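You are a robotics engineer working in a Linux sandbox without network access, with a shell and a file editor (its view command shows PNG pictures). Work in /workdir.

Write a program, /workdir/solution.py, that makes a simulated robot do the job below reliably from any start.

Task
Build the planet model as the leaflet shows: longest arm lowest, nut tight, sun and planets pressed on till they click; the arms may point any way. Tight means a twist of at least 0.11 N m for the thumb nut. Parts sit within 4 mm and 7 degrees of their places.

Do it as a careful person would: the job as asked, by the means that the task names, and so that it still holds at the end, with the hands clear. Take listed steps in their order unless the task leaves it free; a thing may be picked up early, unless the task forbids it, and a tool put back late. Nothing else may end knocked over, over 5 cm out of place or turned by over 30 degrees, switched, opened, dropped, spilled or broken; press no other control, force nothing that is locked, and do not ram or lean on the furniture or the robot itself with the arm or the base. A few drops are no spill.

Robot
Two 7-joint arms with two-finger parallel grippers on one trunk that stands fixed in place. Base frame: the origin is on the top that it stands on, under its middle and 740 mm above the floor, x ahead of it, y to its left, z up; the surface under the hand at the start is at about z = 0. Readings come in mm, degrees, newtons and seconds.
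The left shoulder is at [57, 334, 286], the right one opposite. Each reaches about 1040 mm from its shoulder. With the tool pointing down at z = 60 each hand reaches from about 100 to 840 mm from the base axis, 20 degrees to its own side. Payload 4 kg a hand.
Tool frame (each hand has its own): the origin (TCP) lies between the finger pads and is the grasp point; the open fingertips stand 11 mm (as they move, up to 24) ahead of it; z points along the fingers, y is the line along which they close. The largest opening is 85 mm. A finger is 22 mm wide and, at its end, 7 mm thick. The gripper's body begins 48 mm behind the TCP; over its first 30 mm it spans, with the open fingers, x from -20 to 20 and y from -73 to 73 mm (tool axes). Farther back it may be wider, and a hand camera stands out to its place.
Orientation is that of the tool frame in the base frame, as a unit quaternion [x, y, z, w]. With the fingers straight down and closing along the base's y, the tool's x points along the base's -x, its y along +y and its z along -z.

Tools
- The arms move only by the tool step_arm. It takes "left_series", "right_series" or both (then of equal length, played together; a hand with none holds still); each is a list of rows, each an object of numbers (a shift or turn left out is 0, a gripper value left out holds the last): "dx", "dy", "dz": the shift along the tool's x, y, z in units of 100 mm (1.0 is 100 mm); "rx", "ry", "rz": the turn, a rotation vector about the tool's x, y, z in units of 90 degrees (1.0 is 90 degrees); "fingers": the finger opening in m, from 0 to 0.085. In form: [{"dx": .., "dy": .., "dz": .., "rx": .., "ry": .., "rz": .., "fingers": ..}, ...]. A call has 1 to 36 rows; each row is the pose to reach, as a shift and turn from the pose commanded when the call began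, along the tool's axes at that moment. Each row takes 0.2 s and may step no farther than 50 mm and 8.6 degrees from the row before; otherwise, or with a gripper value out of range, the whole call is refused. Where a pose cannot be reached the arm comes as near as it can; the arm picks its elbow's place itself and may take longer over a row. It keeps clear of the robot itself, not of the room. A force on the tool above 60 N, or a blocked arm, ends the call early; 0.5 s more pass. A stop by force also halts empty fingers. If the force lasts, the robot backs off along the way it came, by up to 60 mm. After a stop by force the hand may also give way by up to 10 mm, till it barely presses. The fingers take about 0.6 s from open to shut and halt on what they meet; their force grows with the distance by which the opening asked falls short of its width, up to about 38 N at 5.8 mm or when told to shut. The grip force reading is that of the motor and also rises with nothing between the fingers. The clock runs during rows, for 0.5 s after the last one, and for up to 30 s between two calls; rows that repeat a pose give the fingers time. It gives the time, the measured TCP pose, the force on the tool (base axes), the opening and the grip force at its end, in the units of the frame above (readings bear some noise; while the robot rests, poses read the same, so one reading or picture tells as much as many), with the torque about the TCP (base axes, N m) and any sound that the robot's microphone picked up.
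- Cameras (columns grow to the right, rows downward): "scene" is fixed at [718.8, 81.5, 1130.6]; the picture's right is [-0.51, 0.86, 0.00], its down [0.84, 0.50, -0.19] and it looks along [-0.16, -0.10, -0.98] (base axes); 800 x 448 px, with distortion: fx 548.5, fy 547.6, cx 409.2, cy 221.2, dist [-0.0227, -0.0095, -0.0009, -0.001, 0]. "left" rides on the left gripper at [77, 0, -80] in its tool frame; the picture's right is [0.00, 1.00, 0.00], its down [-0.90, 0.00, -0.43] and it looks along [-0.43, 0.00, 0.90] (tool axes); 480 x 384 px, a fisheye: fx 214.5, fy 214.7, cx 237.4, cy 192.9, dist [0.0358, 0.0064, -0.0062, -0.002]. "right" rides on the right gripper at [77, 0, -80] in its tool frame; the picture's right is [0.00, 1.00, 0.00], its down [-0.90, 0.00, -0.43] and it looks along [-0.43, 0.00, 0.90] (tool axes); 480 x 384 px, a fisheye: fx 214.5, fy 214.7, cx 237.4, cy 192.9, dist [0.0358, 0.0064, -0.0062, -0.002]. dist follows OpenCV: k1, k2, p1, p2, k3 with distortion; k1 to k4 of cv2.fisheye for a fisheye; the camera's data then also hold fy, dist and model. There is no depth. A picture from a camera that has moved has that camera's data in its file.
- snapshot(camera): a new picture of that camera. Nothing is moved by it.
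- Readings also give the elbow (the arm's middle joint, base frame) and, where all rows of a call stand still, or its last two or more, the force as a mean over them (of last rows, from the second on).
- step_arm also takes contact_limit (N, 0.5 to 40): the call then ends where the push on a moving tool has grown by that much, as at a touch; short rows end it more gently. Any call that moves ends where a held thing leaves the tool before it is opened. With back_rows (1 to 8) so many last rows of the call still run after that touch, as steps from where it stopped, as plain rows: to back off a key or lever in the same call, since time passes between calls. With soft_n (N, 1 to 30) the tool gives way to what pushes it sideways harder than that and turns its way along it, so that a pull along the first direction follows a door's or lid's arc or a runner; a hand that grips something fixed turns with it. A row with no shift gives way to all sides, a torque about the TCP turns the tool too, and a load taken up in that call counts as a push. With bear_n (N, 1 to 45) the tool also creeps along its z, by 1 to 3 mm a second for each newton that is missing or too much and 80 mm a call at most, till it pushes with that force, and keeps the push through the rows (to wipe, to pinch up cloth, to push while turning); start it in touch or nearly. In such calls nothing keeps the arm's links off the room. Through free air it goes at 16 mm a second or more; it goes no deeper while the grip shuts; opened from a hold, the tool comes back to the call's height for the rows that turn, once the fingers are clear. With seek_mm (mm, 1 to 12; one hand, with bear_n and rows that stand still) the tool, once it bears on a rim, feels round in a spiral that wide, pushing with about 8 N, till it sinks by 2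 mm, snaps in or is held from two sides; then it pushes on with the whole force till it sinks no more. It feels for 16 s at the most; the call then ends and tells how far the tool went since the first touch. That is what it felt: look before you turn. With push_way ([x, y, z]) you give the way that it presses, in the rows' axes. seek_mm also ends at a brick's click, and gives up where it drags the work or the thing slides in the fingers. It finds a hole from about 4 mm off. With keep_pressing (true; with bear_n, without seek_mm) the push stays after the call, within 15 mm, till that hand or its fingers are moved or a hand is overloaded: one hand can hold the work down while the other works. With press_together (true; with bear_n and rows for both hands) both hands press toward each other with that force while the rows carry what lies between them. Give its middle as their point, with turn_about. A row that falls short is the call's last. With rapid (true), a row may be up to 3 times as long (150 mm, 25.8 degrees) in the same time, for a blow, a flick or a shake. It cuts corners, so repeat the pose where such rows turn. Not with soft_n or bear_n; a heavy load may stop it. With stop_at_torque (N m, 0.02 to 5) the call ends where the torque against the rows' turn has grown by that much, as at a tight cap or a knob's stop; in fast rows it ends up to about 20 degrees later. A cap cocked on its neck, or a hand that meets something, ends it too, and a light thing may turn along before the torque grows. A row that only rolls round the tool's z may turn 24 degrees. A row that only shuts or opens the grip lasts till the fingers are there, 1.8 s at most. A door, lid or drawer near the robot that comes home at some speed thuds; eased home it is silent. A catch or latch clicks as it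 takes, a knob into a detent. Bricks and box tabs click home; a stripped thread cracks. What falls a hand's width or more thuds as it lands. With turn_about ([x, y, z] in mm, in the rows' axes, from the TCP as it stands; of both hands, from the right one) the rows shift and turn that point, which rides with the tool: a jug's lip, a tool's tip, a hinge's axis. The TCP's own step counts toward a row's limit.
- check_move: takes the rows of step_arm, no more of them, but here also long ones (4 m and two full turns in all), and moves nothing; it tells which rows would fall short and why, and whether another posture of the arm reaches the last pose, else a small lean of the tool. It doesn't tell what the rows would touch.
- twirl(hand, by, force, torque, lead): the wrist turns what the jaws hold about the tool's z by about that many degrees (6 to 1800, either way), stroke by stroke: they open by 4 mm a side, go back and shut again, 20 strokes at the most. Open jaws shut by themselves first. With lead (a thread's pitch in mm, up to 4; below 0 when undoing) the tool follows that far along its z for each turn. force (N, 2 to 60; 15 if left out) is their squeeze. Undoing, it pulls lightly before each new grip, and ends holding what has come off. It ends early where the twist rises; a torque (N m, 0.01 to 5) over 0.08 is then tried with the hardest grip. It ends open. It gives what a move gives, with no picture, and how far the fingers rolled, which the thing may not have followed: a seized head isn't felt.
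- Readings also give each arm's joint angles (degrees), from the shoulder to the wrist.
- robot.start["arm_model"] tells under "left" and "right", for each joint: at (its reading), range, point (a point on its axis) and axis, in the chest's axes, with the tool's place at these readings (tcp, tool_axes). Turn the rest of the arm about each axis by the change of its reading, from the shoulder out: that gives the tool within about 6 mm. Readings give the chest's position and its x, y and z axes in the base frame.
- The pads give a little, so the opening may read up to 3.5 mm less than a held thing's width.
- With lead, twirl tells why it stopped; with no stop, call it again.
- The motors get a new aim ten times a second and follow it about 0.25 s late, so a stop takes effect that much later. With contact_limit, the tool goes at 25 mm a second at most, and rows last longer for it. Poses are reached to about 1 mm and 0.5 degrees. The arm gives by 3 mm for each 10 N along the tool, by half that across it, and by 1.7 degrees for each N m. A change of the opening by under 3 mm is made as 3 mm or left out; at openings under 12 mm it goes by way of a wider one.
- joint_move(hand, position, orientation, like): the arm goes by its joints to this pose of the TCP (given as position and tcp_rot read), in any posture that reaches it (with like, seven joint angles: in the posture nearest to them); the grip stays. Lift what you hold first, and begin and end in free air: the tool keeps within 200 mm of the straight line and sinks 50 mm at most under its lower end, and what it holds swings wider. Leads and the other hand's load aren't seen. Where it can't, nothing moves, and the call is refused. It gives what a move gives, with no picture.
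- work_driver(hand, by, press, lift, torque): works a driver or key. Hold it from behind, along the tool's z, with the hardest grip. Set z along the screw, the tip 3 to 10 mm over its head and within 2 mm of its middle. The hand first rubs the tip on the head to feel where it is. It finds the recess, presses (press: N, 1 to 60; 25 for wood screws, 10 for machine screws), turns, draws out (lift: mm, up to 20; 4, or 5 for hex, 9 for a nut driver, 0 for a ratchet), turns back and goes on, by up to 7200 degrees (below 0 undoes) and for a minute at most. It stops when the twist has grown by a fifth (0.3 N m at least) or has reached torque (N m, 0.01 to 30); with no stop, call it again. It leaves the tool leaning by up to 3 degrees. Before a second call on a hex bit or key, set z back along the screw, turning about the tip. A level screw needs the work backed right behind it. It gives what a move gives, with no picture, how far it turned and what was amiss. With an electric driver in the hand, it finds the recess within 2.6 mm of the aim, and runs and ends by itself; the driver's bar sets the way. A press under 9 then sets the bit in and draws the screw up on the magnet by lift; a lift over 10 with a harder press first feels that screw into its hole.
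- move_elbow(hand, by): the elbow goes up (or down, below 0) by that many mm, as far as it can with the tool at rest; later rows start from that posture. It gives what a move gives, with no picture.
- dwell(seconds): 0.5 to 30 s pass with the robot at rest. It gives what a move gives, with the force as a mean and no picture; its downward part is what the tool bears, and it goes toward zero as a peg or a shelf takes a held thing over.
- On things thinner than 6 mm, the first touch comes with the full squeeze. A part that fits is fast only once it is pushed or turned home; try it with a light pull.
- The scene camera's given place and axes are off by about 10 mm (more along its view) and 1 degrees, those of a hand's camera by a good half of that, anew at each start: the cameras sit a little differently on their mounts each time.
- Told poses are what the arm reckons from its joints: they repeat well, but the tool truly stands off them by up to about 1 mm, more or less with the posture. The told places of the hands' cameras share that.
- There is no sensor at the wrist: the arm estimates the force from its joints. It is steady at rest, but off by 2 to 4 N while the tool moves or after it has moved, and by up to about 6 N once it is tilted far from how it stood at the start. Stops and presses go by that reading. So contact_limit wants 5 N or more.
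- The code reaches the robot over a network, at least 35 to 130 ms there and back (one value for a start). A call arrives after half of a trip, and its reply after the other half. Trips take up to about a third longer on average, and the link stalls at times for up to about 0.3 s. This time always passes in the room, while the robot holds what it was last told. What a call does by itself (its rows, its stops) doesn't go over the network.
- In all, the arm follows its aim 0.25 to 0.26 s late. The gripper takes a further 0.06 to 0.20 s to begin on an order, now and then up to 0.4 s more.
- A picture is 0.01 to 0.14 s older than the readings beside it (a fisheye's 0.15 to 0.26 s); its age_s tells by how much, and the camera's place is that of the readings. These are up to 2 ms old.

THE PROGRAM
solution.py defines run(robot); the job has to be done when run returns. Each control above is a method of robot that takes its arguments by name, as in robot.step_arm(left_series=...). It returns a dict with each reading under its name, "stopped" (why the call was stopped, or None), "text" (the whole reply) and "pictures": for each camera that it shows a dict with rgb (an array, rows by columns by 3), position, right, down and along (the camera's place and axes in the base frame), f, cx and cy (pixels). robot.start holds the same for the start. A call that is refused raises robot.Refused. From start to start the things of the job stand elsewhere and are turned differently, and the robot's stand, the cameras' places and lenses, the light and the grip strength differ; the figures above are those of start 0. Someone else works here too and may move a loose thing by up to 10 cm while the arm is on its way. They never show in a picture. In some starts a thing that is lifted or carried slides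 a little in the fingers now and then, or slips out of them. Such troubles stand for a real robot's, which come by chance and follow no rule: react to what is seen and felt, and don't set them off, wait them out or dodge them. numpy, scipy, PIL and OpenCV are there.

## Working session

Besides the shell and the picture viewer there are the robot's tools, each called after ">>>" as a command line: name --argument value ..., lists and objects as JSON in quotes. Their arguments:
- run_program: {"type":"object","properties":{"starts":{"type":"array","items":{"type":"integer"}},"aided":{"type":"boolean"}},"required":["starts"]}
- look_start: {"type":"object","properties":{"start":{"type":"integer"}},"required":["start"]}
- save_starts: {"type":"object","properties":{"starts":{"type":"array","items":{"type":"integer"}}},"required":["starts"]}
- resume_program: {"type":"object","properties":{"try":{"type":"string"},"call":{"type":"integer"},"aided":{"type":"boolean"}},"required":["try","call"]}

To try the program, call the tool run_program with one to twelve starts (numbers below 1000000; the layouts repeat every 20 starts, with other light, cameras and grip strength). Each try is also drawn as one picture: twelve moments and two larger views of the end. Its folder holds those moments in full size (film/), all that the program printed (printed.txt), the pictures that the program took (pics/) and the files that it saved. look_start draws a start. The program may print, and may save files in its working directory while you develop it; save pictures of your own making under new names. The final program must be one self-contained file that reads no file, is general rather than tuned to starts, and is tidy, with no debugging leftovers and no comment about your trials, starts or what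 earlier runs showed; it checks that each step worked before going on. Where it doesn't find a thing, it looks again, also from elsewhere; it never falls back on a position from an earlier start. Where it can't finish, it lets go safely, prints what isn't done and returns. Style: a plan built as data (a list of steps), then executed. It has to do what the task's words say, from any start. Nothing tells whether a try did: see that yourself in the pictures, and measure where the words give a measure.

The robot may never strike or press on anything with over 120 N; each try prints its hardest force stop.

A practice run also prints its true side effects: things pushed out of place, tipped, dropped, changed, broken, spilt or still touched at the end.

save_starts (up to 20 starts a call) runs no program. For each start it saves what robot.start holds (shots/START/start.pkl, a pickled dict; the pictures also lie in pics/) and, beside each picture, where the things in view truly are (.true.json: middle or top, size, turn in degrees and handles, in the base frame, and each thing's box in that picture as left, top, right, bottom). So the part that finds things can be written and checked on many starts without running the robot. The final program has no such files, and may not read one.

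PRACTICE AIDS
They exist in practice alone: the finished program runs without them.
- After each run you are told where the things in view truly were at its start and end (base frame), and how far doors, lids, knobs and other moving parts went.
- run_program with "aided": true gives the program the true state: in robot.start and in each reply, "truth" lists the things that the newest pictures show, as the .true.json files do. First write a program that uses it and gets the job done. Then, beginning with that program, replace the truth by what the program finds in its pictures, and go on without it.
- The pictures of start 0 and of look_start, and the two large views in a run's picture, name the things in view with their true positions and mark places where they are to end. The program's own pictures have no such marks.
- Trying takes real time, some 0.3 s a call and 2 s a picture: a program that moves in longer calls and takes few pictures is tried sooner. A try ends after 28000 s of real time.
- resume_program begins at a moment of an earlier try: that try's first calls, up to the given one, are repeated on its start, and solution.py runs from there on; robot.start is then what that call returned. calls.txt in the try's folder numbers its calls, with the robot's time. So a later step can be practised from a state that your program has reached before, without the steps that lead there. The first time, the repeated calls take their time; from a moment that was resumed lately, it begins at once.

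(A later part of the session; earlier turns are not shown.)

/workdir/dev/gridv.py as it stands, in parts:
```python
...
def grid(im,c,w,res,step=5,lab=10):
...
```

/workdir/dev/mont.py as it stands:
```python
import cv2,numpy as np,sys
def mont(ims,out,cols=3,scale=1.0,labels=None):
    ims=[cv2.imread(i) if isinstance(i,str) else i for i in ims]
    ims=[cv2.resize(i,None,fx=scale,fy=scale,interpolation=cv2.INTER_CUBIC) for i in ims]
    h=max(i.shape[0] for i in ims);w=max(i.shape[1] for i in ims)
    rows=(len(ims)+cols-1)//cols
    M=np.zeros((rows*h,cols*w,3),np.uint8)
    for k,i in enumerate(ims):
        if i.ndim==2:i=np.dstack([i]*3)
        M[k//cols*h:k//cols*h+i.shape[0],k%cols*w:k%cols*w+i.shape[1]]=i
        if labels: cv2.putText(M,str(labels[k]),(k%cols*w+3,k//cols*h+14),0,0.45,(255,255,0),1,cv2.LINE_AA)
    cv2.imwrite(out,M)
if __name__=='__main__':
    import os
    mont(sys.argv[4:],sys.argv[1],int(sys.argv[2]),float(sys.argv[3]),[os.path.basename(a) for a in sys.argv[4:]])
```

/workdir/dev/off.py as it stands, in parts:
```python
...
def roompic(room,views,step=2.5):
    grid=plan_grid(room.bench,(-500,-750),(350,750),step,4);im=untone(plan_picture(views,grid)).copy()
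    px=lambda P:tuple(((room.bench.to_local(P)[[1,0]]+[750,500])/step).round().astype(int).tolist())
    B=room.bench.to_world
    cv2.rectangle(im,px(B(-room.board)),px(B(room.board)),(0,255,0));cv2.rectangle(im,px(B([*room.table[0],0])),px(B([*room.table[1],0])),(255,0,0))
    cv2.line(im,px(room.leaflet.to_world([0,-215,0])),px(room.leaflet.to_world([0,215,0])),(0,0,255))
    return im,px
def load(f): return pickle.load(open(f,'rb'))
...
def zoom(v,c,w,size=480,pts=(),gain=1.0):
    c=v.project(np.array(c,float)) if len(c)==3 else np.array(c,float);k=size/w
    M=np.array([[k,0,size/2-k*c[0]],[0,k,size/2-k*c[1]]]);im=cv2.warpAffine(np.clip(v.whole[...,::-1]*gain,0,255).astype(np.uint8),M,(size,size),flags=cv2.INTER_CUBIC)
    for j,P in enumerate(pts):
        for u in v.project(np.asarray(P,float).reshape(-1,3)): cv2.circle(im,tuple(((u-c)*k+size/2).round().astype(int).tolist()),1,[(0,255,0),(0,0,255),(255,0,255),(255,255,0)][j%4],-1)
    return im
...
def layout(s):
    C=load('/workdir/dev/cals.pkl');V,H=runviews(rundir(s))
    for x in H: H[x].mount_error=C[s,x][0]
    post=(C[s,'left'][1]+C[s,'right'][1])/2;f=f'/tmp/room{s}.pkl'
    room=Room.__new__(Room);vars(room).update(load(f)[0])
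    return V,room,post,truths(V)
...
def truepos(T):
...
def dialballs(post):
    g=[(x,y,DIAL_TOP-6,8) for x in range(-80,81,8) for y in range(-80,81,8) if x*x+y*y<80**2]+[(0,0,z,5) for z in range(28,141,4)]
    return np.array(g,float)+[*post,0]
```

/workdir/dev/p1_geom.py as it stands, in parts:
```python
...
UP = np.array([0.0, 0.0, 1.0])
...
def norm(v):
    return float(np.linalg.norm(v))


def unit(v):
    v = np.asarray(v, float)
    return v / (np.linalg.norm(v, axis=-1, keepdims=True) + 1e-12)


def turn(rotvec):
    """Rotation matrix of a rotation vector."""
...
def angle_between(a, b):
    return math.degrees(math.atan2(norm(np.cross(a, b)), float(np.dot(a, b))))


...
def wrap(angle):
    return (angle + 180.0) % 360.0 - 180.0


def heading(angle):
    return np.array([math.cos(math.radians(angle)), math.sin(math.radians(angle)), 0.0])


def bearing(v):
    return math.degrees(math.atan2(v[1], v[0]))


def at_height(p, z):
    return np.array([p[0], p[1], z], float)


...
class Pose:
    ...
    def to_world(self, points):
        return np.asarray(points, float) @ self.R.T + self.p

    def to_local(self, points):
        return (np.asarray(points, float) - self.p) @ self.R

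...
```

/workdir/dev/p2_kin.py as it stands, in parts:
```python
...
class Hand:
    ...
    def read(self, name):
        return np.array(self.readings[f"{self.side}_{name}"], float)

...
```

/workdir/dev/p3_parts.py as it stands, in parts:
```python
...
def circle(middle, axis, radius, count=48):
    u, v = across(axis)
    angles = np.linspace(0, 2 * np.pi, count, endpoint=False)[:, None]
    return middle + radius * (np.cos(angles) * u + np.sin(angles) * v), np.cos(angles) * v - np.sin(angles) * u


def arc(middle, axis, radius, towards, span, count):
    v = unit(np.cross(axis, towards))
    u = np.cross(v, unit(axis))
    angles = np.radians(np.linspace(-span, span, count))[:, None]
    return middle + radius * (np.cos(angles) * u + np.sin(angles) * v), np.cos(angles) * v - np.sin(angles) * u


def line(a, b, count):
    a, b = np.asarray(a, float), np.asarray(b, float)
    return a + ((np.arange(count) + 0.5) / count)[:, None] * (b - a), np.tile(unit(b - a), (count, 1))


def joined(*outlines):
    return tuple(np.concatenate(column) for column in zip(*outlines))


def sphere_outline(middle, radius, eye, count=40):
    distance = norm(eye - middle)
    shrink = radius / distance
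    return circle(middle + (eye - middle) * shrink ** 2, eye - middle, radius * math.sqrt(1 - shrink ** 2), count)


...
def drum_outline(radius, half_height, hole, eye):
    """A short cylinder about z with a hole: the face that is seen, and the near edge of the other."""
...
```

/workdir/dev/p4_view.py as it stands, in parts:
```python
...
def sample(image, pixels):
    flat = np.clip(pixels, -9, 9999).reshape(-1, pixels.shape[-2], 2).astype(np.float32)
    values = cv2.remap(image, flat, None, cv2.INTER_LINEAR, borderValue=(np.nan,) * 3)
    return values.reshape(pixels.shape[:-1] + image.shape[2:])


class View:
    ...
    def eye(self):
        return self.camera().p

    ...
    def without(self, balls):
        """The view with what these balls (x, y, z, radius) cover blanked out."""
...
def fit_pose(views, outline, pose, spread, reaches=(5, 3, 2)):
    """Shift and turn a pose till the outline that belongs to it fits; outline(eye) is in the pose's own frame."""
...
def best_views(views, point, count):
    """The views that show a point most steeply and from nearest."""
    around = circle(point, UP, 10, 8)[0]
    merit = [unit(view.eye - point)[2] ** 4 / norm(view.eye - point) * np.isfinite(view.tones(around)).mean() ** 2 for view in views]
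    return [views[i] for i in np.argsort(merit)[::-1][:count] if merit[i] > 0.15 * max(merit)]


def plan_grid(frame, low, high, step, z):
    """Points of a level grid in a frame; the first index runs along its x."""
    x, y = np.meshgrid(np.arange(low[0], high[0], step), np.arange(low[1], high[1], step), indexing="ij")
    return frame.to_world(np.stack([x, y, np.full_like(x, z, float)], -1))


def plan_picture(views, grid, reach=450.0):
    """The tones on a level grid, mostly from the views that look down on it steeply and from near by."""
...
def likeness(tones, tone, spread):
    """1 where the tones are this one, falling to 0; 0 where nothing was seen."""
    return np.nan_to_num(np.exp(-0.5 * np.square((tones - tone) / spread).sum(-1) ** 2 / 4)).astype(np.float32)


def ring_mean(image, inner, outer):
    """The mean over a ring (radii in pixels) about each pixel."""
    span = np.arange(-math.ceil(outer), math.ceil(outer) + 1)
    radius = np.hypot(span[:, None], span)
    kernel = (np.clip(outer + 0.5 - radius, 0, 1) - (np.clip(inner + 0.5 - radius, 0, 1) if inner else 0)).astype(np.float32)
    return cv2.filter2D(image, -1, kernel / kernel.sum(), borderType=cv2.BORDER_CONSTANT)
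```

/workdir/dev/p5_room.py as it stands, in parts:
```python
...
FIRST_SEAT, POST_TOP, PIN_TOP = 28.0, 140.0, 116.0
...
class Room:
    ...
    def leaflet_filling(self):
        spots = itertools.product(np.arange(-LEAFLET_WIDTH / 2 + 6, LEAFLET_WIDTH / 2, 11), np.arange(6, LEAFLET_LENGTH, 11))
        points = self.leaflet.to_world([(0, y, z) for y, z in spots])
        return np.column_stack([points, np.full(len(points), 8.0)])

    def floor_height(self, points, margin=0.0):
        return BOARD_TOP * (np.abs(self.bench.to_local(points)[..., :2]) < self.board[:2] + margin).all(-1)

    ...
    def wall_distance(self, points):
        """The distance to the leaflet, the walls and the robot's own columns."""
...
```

View /tmp/a.png

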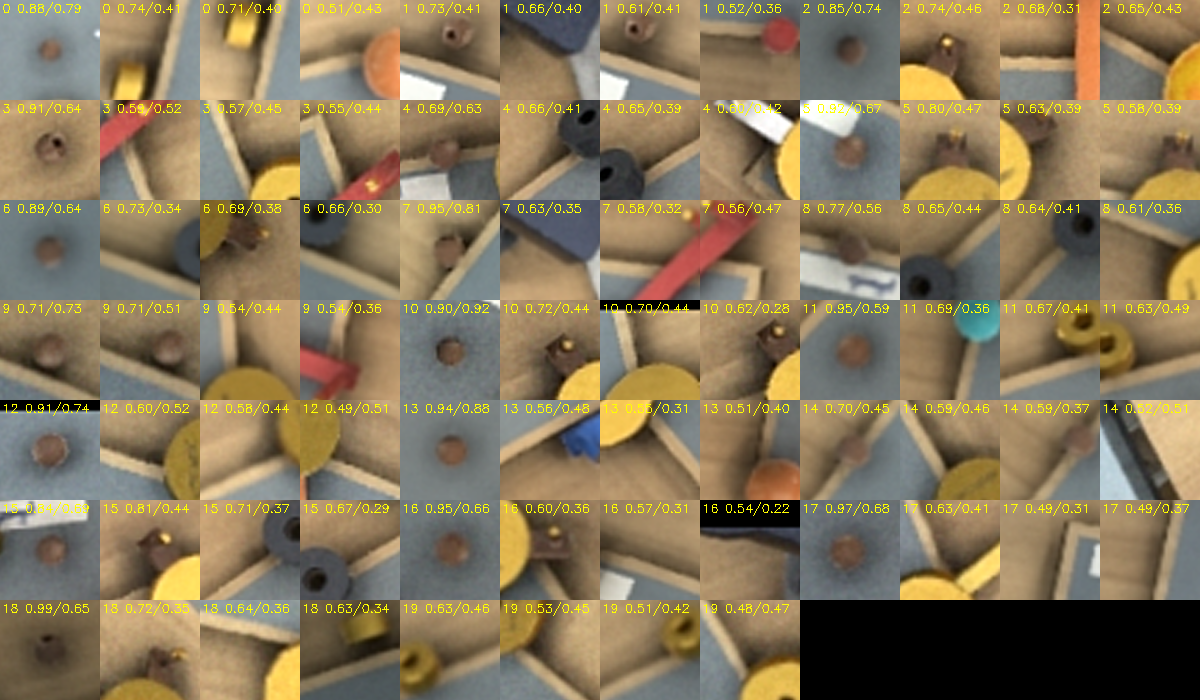

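```bash
cd /workdir/dev; cat > p6_model.py <<'E'

# ---------------------------------------------------------------- the model's parts, and finding them

HUB_RADIUS, HUB_HEIGHT, BAR_WIDTH = 25.0, 9.1, 12.0
PIN_FOOT = PIN_TOP - 6.0
PLAN_STEP = 1.5
CLEAR_CONTRAST = (0.35, 0.15, 0.2)


class Plan:
    """The table and the board seen from above, at several heights over them, without the things that are known."""

    def __init__(self, views, room, known, middle, reach):
        self.views = [view.without(np.concatenate([known, room.leaflet_filling()])) for view in views]
        self.bench, middle = room.bench, room.bench.to_local(middle)[:2]
        self.low = np.maximum(middle - reach, np.maximum(room.table[0], -room.board[:2] - 260) - 30)
        self.grid = plan_grid(room.bench, self.low, np.minimum(middle + reach, room.table[1] + 30), PLAN_STEP, 0.0)
        self.grid[..., 2] = room.floor_height(self.grid)
        local = room.bench.to_local(self.grid)[..., :2]
        self.on_table = ((local > room.table[0]) & (local < room.table[1])).all(-1)
        self.free, self.pictures = (room.wall_distance(self.grid) > 0).astype(np.uint8), {}

    def pixels(self, points):
        return (self.bench.to_local(points)[..., :2] - self.low)[..., ::-1] / PLAN_STEP

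    def tones(self, height):
        if height not in self.pictures:
            self.pictures[height] = plan_picture(self.views, self.grid + UP * height, 330)
        return np.where(self.free[..., None], self.pictures[height], np.float32("nan"))

    def peaks(self, score, least, apart):
        """The places where a score is at its highest, best first."""
        score = disc(score, 0, 0.2 * apart)
        highest = score == ndimage.maximum_filter(score, 2 * int(apart / PLAN_STEP) + 1)
        cells = np.argwhere(self.on_table & highest & (score > least))
        return sorted(((score[tuple(cell)], self.grid[tuple(cell)]) for cell in cells), key=lambda peak: -peak[0])

    def take_out(self, part):
        for ball in part.filling():
            cv2.circle(self.free, self.pixels(ball[:3]).round().astype(int).tolist(), round(ball[3] / PLAN_STEP + 1), 0, -1)


def disc(image, inner, outer):
    return ring_mean(image, inner / PLAN_STEP, outer / PLAN_STEP)


def seen_mean(tones, inner, outer):
    seen = disc(np.isfinite(tones).astype(np.float32), inner, outer)
    return disc(np.nan_to_num(tones), inner, outer) / np.where(seen > 0.4, seen, np.float32("nan"))


def contrast(a, b):
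    """From 0 for equal tones towards 1 for clearly different ones."""
    return np.tanh(np.nan_to_num(np.linalg.norm((a - b) / CLEAR_CONTRAST, axis=-1), nan=0.6))


def ring_filling(radius, size, count):
    return np.column_stack([circle(np.zeros(3), UP, radius, count)[0], np.full(count, size)])


class Part:
    """A piece of the model. Its frame lies in the middle of its body, with z along its hole."""

    hole, leeway = 0.0, (4, 4, 3, 0.01, 0.01, 0.01)

    def __init__(self, name, radius, half_height, tone, spread):
        self.name, self.radius, self.half_height, self.tone, self.spread = name, radius, half_height, tone, spread
        self.balls = np.array([[0, 0, 0, radius]])
        self.pose = self.holder = self.grip = None
        self.mounted = False

    def filling(self, pose=None):
        """Balls (x, y, z, radius) that fill the part."""
        return np.column_stack([(pose or self.pose).to_world(self.balls[:, :3]), self.balls[:, 3]])

    def match(self, plan):
        """How much each place of the plan has this part's colour and hole, and differs from all that is round it."""
        tones = plan.tones(min((9, 13, 24), key=lambda height: abs(height - self.half_height * (2 if self.hole else 1))))
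        body = (self.hole and self.hole + 1.5, 0.8 * self.radius)
        inside, near = seen_mean(tones, *body), seen_mean(tones, 0, 2)
        shifts = circle(np.zeros(3), UP, (self.radius + 3.5) / PLAN_STEP, 12)[0][:, :2].round().astype(int)
        apart = np.sort([contrast(np.roll(near, shift, (0, 1)), inside) for shift in shifts], 0)[1:4].mean(0)
        score = disc(likeness(tones, self.tone, self.spread), *body) * apart
        return score * np.clip(0.6 + 0.6 * np.nan_to_num(inside - near)[..., 0], 0.6, 1) if self.hole else score

    def candidates(self, plan):
        return [(score, Pose(spot + UP * self.half_height)) for score, spot in plan.peaks(self.match(plan), 0.2, self.radius)]

    def ways_to_lie(self, pose):
        return [pose]

    def fit(self, views, pose):
        """The part's pose from its outline, beginning with each way in which it may lie there."""
        best, chosen = 0.0, pose
        for guess in self.ways_to_lie(pose):
            fitted, quality = fit_pose(views, self.outline, guess, self.leeway, (6, 4, 2.5))
            if quality > best + 0.02:
                best, chosen = quality, fitted
            if best > 0.85:
                break
        return fit_pose(views, self.outline, chosen, self.leeway, (2.5, 1.5))

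    def search(self, plan):
        """The likeliest pose in a plan, and a measure from 0 to 1 of how sure that is."""
        sure, chosen = 0.0, None
        for score, rough in self.candidates(plan)[:4]:
            if score > sure:
                pose, quality = self.fit(best_views(plan.views, rough.p, 3), rough)
                if score * quality > sure:
                    sure, chosen = score * quality, pose
        return chosen, sure


class Ball(Part):
    def __init__(self, name, radius, tone, spread):
        super().__init__(name, radius, radius - 0.3, tone, spread)

    def outline(self, eye):
        return sphere_outline(np.zeros(3), self.radius, eye)


class RingedBall(Ball):
    """Saturn: the radius is that of the ring."""

    leeway, body = (4, 4, 3, 10, 10, 0.01), 12.0

    def __init__(self, name, radius, tone, spread):
        super().__init__(name, radius, tone, spread)
        self.half_height = self.body - 0.3
        self.balls = np.concatenate([[[0, 0, 0, self.body]], ring_filling(radius - 2.5, 2.5, 24)])

    def outline(self, eye):
        rim = arc(np.zeros(3), UP, self.radius, eye, 180 if abs(unit(eye)[2]) > 0.65 else 135, 48)
        return joined(rim, arc(np.zeros(3), eye, self.body, UP * eye[2] + 1e-3, 75, 16))

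    def ways_to_lie(self, pose):
        return [pose] + [Pose(pose.p, turn(25 * heading(angle))) for angle in range(0, 360, 60)]


class Ring(Part):
    hole, leeway = 4.5, (4, 4, 3, 12, 12, 12)

    def __init__(self, name, radius, half_height, tone, spread):
        super().__init__(name, radius, half_height, tone, spread)
        self.balls = ring_filling(radius - half_height + 1, half_height, 10)

    def outline(self, eye):
        return drum_outline(self.radius, self.half_height, self.hole, eye)

    def ways_to_lie(self, pose):
        return [pose] + [Pose(at_height(pose.p, self.half_height + 4.5), turn(tilt * heading(angle)))
                         for tilt, count in ((30, 8), (90, 4)) for angle in range(0, 45 * count, 45)]


class Arm(Part):
    """The bar runs along x; at its end the riser carries the pin for the planet."""

    hole, leeway = 4.5, (4, 4, 4, 8, 8, 4)

    def __init__(self, name, level, reach, tone, spread):
        super().__init__(name, HUB_RADIUS, HUB_HEIGHT / 2, (0.1, 0.25, -0.76), (0.7, 0.08, 0.15))
        self.reach, self.bar_tone, self.bar_spread = reach, tone, spread
        self.seat = FIRST_SEAT + (level + 0.5) * HUB_HEIGHT
        self.pin = np.array([reach, 0, PIN_TOP - self.seat])
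        bar = [(x, y, 0, 3) for x in np.arange(reach + 3, HUB_RADIUS, -5) for y in (-3, 3)]
        riser = [(reach, 0, z, 3) for z in np.arange(self.pin[2] - 3, 3, -4)]
        self.balls = np.concatenate([ring_filling(20.5, 4.5, 22), ring_filling(12, 4.5, 10), bar, riser])

    def outline(self, eye):
        end = self.reach + 6
        bar = [line((HUB_RADIUS + 3, y, z), (end - 1, y, z), int(min(end - HUB_RADIUS, 100) / 3))
               for y in (-6, 6) for z in [-2.5 if eye[1] * y > 36 else 2.5]]
        return joined(drum_outline(HUB_RADIUS, self.half_height, self.hole, eye), *bar)

    def ways_to_lie(self, pose):
        return [pose] + [Pose(at_height(pose.p, height), turn(14 * heading(angle)) @ pose.R)
                         for height in (11, 19) for angle in range(0, 360, 90)]

    def candidates(self, plan):
        """Brass hubs, each with the heading in which a bar of this arm's colour leaves it."""
        tones, angles, found = seen_mean(plan.tones(9), 0, 1), np.arange(0, 360, 1.5), []
        lines = np.array([[(x, y, 0) for x in np.linspace(HUB_RADIUS + 4, self.reach + 4, 30)] for y in (-3, 3, -10, 10)])
        spokes = np.array([lines @ turn(UP * angle).T for angle in angles])
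        for score, spot in plan.peaks(self.match(plan), 0.25, HUB_RADIUS):
            seen = sample(tones, plan.pixels(spot + spokes))
            bar = (likeness(seen[:, :2], self.bar_tone, self.bar_spread) * contrast(seen[:, :2], seen[:, 2:]) ** 2).mean(-1)
            bar = np.sqrt(bar.prod(1))
            found.append((score * bar.max(), Pose(spot + UP * self.half_height, turn(UP * angles[bar.argmax()]))))
        return sorted((entry for entry in found if entry[0] > 0.08), key=lambda entry: -entry[0])


def model_parts():
    """All parts by name, the easiest to tell first."""
    planets = {  # radius, its pin's distance from the post, tone, spread of the tone
        "Neptune": (10.3, 205, (-0.1, 0.14, 0.68), (0.7, 0.15, 0.2)),
        "Uranus": (10.3, 181, (0.1, -0.64, 0.0), (0.7, 0.2, 0.12)),
        "Saturn": (19.8, 150, (0.2, 0.21, -0.68), (0.7, 0.08, 0.2)),
        "Jupiter": (15.3, 116, (0.1, 0.53, -0.47), (0.7, 0.12, 0.15)),
        "Mars": (7.8, 92, (-0.2, 0.83, -0.08), (0.7, 0.25, 0.15)),
        "Earth": (9.3, 73, (-0.15, -0.44, 0.35), (0.7, 0.2, 0.4)),
        "Venus": (8.6, 54, (0.55, 0.07, -0.04), (0.45, 0.08, 0.1)),
        "Mercury": (7.3, 36, (-0.55, 0.31, -0.24), (0.5, 0.08, 0.11))}
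    parts = [Arm(f"{name} arm", level, *planet[1:]) for level, (name, planet) in enumerate(planets.items())]
    parts += [Ball("sun", 24.0, (0.1, 0.35, -1.05), (0.7, 0.18, 0.25))]
    parts += [(RingedBall if name == "Saturn" else Ball)(name, planet[0], *planet[2:]) for name, planet in planets.items()]
    parts[-1:-1] = [Ring("collar", 10.8, 6.0, (-0.05, 0.24, -0.68), (0.7, 0.08, 0.16)),
                    Ring("nut", 13.6, 7.0, (-0.7, 0.03, 0.02), (0.5, 0.07, 0.08))]
    return {part.name: part for part in parts}
E
cat > tdet.py <<'E'
exec(open('off.py').read())
res={}
for s in map(int,sys.argv[1:]):
    t0=time.time();V,room,post,T=layout(s);P=truepos(T);parts=model_parts();line_=[]
    for group in ([p for p in parts.values() if isinstance(p,Arm)],[p for p in parts.values() if not isinstance(p,Arm)]):
      plan=Plan(V,room,np.concatenate([dialballs(post)]+[p.filling() for p in parts.values() if p.pose]),post,700)
      for p in group:
        p.pose,sure=p.search(plan)
        if not p.pose: line_.append(f'{p.name}:NONE');continue
        plan.take_out(p);res[s,p.name]=(p.pose.p,p.pose.R,sure);tilt=angle_between(p.pose.R[:,2],UP)
        e=norm((p.pose.p-P[p.name][0])[:2]) if p.name in P else 0
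        dy=wrap(bearing(p.pose.R[:,0])-P[p.name][1]) if isinstance(p,Arm) and p.name in P else 0
        dt=tilt-P[p.name][2] if p.name in P and type(p)is not Ball else 0
        if e>3 or sure<0.3 or abs(dy)>3 or abs(dt)>4: line_.append(f'{p.name}:e{e:.0f} y{dy:.0f} t{dt:.0f} s{sure:.2f}')
    print(s,round(time.time()-t0),'; '.join(line_))
pickle.dump(res,open(f'/tmp/det{sys.argv[1]}.pkl','wb'))
E
python3 tdet.py 0 1 2 3 4 5 6 7 8 9 > /tmp/o1 & python3 tdet.py 10 11 12 13 14 15 16 17 18 19 > /tmp/o2; wait; cat /tmp/o1 /tmp/o2
```

```text
10 14 Uranus arm:e0 y-1 t5 s0.70; Earth arm:e1 y0 t6 s0.59; Mercury arm:e2 y1 t1 s0.27; nut:e0 y0 t0 s0.24
11 13 Saturn:e2 y0 t12 s0.62; nut:e0 y0 t0 s0.28
12 13 Jupiter arm:e9 y0 t1 s0.36; Mercury arm:e3 y0 t0 s0.40; nut:e0 y0 t0 s0.15
13 12 Saturn:e1 y0 t5 s0.70; collar:e1 y0 t7 s0.85; nut:e0 y0 t0 s0.27
14 13 Uranus arm:e1 y-1 t5 s0.65; Jupiter arm:e1 y-0 t13 s0.48; collar:e3 y0 t16 s0.86; nut:e0 y0 t0 s0.25; Mercury:e0 y0 t0 s0.22
15 12 Saturn:e2 y0 t5 s0.53
16 14 Uranus arm:e4 y-1 t3 s0.60; collar:e1 y0 t15 s0.88; nut:e0 y0 t0 s0.17
17 11 Traceback (most recent call last):
  File "/workdir/dev/tdet.py", line 8, in <module>
    p.pose,sure=p.search(plan)
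                ~~~~~~~~^^^^^^
  File "/workdir/dev/p6_model.py", line 108, in search
    pose, quality = self.fit(best_views(plan.views, rough.p, 3), rough)
                    ~~~~~~~~^^^^^^^^^^^^^^^^^^^^^^^^^^^^^^^^^^^^^^^^^^^
  File "/workdir/dev/p6_model.py", line 96, in fit
    fitted, quality = fit_pose(views, self.outline, guess, self.leeway, (6, 4, 2.5))
                      ~~~~~~~~^^^^^^^^^^^^^^^^^^^^^^^^^^^^^^^^^^^^^^^^^^^^^^^^^^^^^^
  File "/workdir/dev/p4_view.py", line 131, in fit_pose
    numbers, quality = fit_outline(views, placed, np.zeros(6), spread, reaches)
                       ~~~~~~~~~~~^^^^^^^^^^^^^^^^^^^^^^^^^^^^^^^^^^^^^^^^^^^^^
  File "/workdir/dev/p4_view.py", line 107, in fit_outline
    weight = np.concatenate([trace[2] for trace in traces])
ValueError: need at least one array to concatenate
Traceback (most recent call last):
  File "/workdir/dev/tdet.py", line 8, in <module>
    p.pose,sure=p.search(plan)
                ~~~~~~~~^^^^^^
  File "/workdir/dev/p6_model.py", line 108, in search
    pose, quality = self.fit(best_views(plan.views, rough.p, 3), rough)
                    ~~~~~~~~^^^^^^^^^^^^^^^^^^^^^^^^^^^^^^^^^^^^^^^^^^^
  File "/workdir/dev/p6_model.py", line 96, in fit
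    fitted, quality = fit_pose(views, self.outline, guess, self.leeway, (6, 4, 2.5))
                      ~~~~~~~~^^^^^^^^^^^^^^^^^^^^^^^^^^^^^^^^^^^^^^^^^^^^^^^^^^^^^^
  File "/workdir/dev/p4_view.py", line 131, in fit_pose
    numbers, quality = fit_outline(views, placed, np.zeros(6), spread, reaches)
                       ~~~~~~~~~~~^^^^^^^^^^^^^^^^^^^^^^^^^^^^^^^^^^^^^^^^^^^^^
  File "/workdir/dev/p4_view.py", line 107, in fit_outline
    weight = np.concatenate([trace[2] for trace in traces])
ValueError: need at least one array to concatenate
```

```bash
cd /workdir/dev; sed -i 's/if merit\[i\] > 0.15 \* max(merit)/if merit[i] >= 0.15 * max(merit)/' p4_view.py
python3 tdet.py 0 1 2 3 4 5 6 7 8 9 > /tmp/o1 & python3 tdet.py 10 11 12 13 14 15 16 17 18 19 > /tmp/o2; wait; cat /tmp/o1; tail -3 /tmp/o2
cat > t.py <<'E'
exec(open('off.py').read())
res={**load('/tmp/det0.pkl'),**load('/tmp/det10.pkl')};parts=model_parts()
rows={n:[] for n in ('Mercury arm','Mercury','nut','collar')}
for s in range(20):
    V,room,post,T=layout(s)
    for n in rows:
        if (s,n) not in res: rows[n].append(np.zeros((130,130,3),np.uint8));continue
        p=Pose(*res[s,n][:2]);v=best_views(V,p.p,1)[0]
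        im=zoom(v,p.p,80 if 'arm' in n else 36,130,[p.to_world(parts[n].outline(p.to_local(v.eye))[0][::3])],gain=1.4);cv2.putText(im,'%d %.2f'%(s,res[s,n][2]),(2,12),0,0.45,(0,0,255));rows[n].append(im)
cv2.imwrite('/tmp/a.png',np.vstack([np.hstack(r[i:i+10]) for r in rows.values() for i in (0,10)]))
E
python3 t.py
```

```text
0 14 Earth arm:e0 y-0 t5 s0.65; Saturn:e1 y0 t4 s0.73; collar:e2 y0 t-6 s0.29
1 16 nut:e0 y0 t0 s0.19
2 13 Mercury arm:e2 y1 t3 s0.26; collar:e2 y0 t-4 s0.56; nut:e0 y0 t0 s0.29
3 13 Uranus arm:e2 y0 t5 s0.60; Earth arm:e2 y-0 t4 s0.54; Saturn:e3 y0 t3 s0.66; collar:e2 y0 t7 s0.75; nut:e0 y0 t0 s0.26
4 12 Uranus arm:e1 y-0 t5 s0.64; collar:e2 y0 t5 s0.82
5 15 Jupiter arm:e1 y1 t5 s0.63; Mercury arm:e1 y0 t1 s0.24; nut:e0 y0 t0 s0.29
6 15 Uranus arm:e1 y1 t6 s0.52; Mercury arm:e3 y-56 t0 s0.32; collar:e2 y0 t5 s0.93
7 15 Jupiter arm:e2 y-0 t4 s0.64; collar:e0 y0 t5 s0.69; nut:e0 y0 t0 s0.14
8 13 Neptune arm:e1 y0 t5 s0.62; collar:e1 y0 t5 s0.83
9 14 collar:e1 y0 t5 s0.81; nut:e0 y0 t0 s0.24
17 13 
18 14 Neptune arm:e7 y0 t2 s0.62; collar:e2 y0 t-2 s0.26
19 13 Uranus arm:e1 y0 t5 s0.58; Venus arm:e5 y1 t3 s0.39; Mercury arm:e1 y-3 t1 s0.42; Neptune:e3 y0 t0 s0.58; Mars:e3 y0 t0 s0.56; nut:e0 y0 t0 s0.21; Mercury:e0 y0 t0 s0.20
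```

View /tmp/a.png

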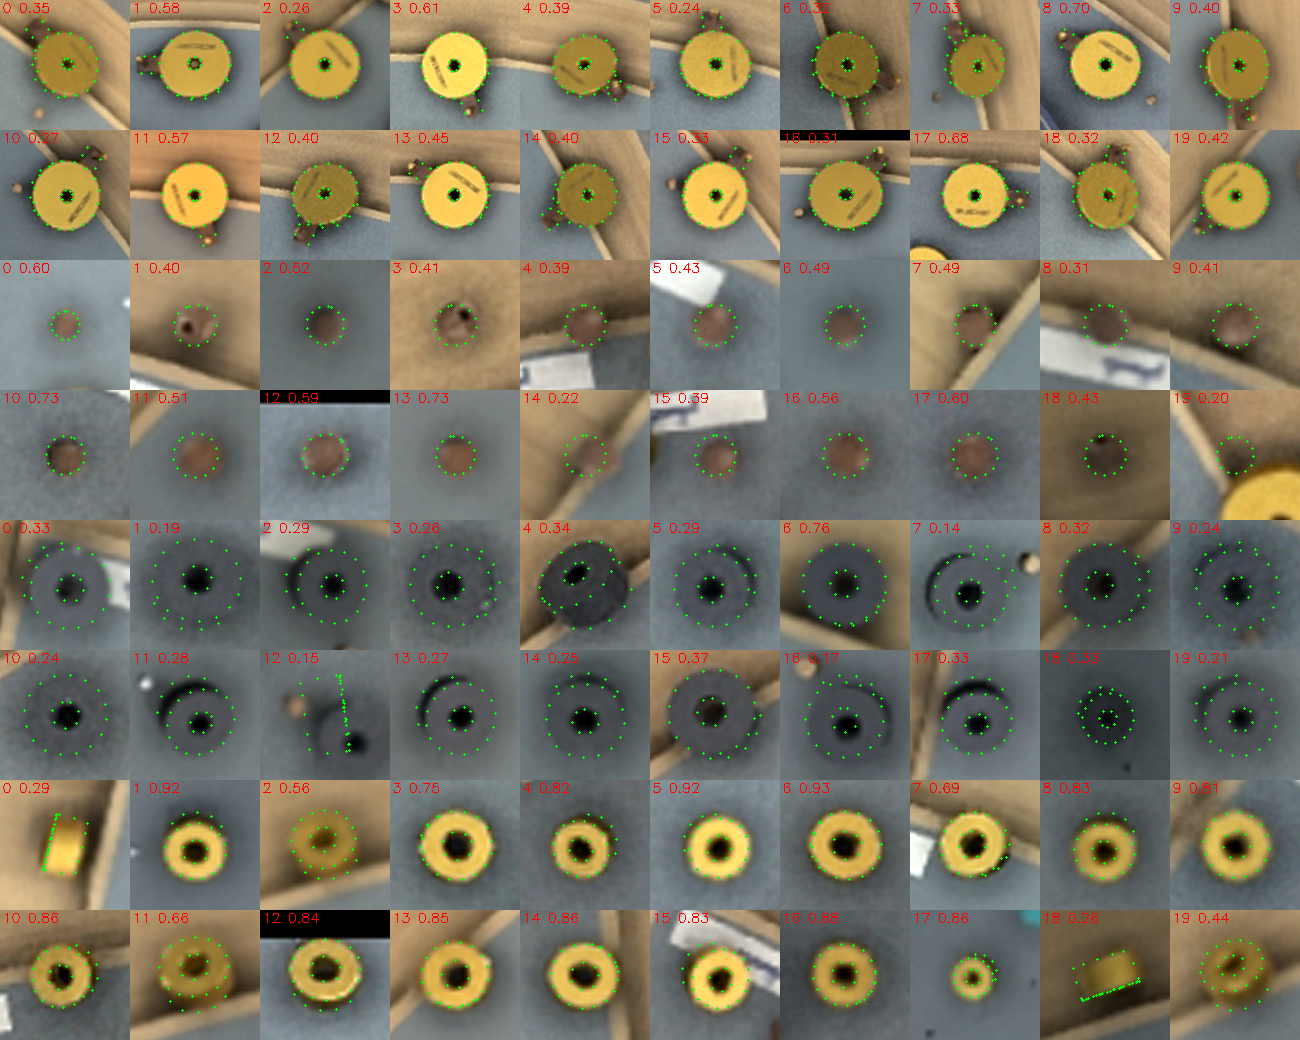

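```bash
cd /workdir/dev; cat > t.py <<'E'
exec(open('off.py').read())
V,room,post,T=layout(19)
im,px=roompic(room,V,1.25)
cv2.imwrite('/tmp/a.png',np.clip(im[100:620,100:1150]*1.3,0,255).astype(np.uint8))
E
python3 t.py
```

```text
(no output)
```

View /tmp/a.png

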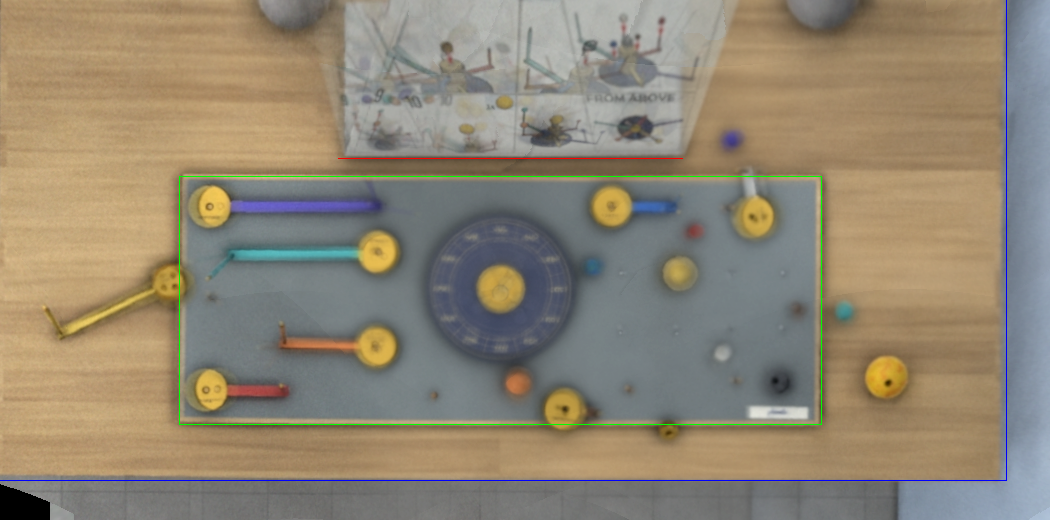

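```bash
cd /workdir; cat runs/013_start0/printed.txt | cut -c1-330 | tail -22; echo; grep -n "twirl" runs/013_start0/solution.py | cut -c1-200; echo; cat runs/018_start0/printed.txt | cut -c1-260 | tail -42; grep -n "bear_n" runs/018_start0/solution.py | cut -c1-220
```

```text
twirl t=417.4 p=[479.4 -20.4 145. ] F=[-1.9 -0.3  0.4] M=[ 0.03 -0.34  0.01] gap=41.1 g=0.0 ['fingers rolled: 720.0', 'strokes: 5']
twirl t=475.8 p=[479.9 -20.5 143. ] F=[0.5 0.4 0.7] M=[-0.02 -0.05 -0.13] gap=40.8 g=0.1 ['fingers rolled: 720.0', 'strokes: 5']
twirl t=541.5 p=[479.5 -20.8 142.4] F=[-0.1 -0.2  0.3] M=[ 0.16 -0.07 -0.15] gap=40.5 g=0.1 ['fingers rolled: 685.0', 'strokes: 6', 'stopped: the twist at the wrist rose to the torque asked for']

286:        r=H.call('twirl',hand='left',by=720,lead=1.25,torque=0.15);print('twirl',st(H,r));shot(H,f'tw{k}')

merc t=565.1 p=[511.7 -33.1 134. ] F=[-0.9  0.8  2.7] M=[ 0.14 -0.15 -0.03] gap=14.4 g=37.4 ['the left tool went since the first touch: [-2.9, -0.2, -6.2]', 'heard: snap', 'stopped in row 4 (left hand): it sank and bears again, or is held from two sides; the c
t=566.4 p=[511.7 -33.1 133. ] F=[-0.8 -0.6  1.6] M=[ 0.14 -0.27 -0.03] gap=30.0 g=0.0 []
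t=567.1 p=[511.6 -33.2 163.7] F=[-0.6 -0.1 -0.9] M=[-0.05 -0.16 -0.05] gap=30.0 g=0.0 []
venus grip t=574.8 p=[596.2 301.7  33.1] F=[-0.5  0.5 -0.7] M=[-0.15 -0.25 -0.15] gap=17.1 g=38.1 []
t=583.0 p=[526.9   5.7 143.5] F=[-1.   0.   0.2] M=[ 0.05 -0.36 -0.15] gap=17.1 g=38.2  25.1
venus 109.2 t=601.1 p=[528.8   3.1 134.3] F=[-1.9 -0.5  6.4] M=[ 0.16 -0.1   0.  ] gap=17.1 g=37.7 ['the left tool went since the first touch: [0.7, -1.5, -0.3]']
venus 12 108.5 t=602.4 p=[528.9   2.8 133.6] F=[-2.1 -0.7 11. ] M=[ 0.24 -0.05 -0.02] gap=17.1 g=37.8 []
venus 16 107.7 t=603.8 p=[529.2   2.3 132.8] F=[-4.6  0.4 16. ] M=[ 0.21 -0.16 -0.09] gap=17.1 g=37.9 ['heard: snap']
t=605.9 p=[528.2   2.  133.8] F=[-1.2 -0.6  0.8] M=[ 0.24 -0.21 -0.09] gap=28.8 g=0.0 []
t=606.8 p=[528.7   3.3 153. ] F=[-1.   0.4  0. ] M=[-0.2  -0.28 -0.02] gap=28.8 g=0.1 []
nep grip t=615.7 p=[408.7 306.   33.1] F=[-0.7 -0.1  0.1] M=[ 0.15 -0.17 -0.04] gap=20.4 g=38.0 []
t=623.4 p=[461.7 184.  142.1] F=[-1.4  1.4  0.7] M=[-0.1  -0.34 -0.09] gap=20.4 g=37.6  25.1
nep 103.8 t=626.8 p=[462.7 187.4 128.9] F=[-1.  -0.6  3.2] M=[-0.04 -0.29 -0.15] gap=20.4 g=37.6 ['the left tool went since the first touch: [0.1, 1.7, -7.2]', 'heard: snap', 'stopped in row 4 (left hand): it sank and bears again, or is held from two sides; th
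t=628.1 p=[462.6 187.2 127.6] F=[-1.2 -0.3  1.2] M=[ 0.07 -0.27 -0.01] gap=32.4 g=0.1 []
t=628.8 p=[461.8 187.2 158.2] F=[ 0.1 -0.1  0.6] M=[ 0.04 -0.19 -0.25] gap=32.4 g=0.1 []
282:    r=H.play([H.pose]*4,bear_n=20,seek_mm=3);print('merc',st(H,r));shot(H,'merc_down')
289:        r=H.play([H.pose]*4,bear_n=f,seek_mm=3);print(tag,round(H.pose.p[2]-z0,1),st(H,r))
292:            r=H.play([H.pose]*4,bear_n=f);print(tag,f,round(H.pose.p[2]-z0,1),st(H,r))
```

```bash
cd /workdir/dev; cat > t.py <<'E'
exec(open('off.py').read())
C=load('cals.pkl')
for s in range(20): print(s,C[s,'left'][1].round(),end='; ')
ims=[]
for f,c,w in (('018_start0/venus_high',None,0),('018_start0/venus_over',None,0),('018_start0/nep_over',None,0),('015_start0/merc_high',None,0),('016_start0/merc_under',None,0),('016_start0/sat_under',None,0)):
    p=load(f'/workdir/runs/{f}.pkl');ims.append(np.asarray(p['rgb'])[...,::-1].copy())
mont(ims,'/tmp/a.png',3,1.0)
E
python3 t.py
```

```text
0 [480. -20.   0.]; 1 [447.  -2.   0.]; 2 [480. -21.   0.]; 3 [471. -27.   0.]; 4 [480.  79.   0.]; 5 [467.  70.   0.]; 6 [425.  12.   0.]; 7 [466.   1.   0.]; 8 [480. -21.   0.]; 9 [467.   1.   0.]; 10 [480.  80.   0.]; 11 [480. -21.   0.]; 12 [481.  79.   0.]; 13 [479. -20.   0.]; 14 [466.  -1.   0.]; 15 [482.  79.   0.]; 16 [465.   0.   0.]; 17 [481. -19.   0.]; 18 [480. -20.   0.]; 19 [430. -70.   0.]; 
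```

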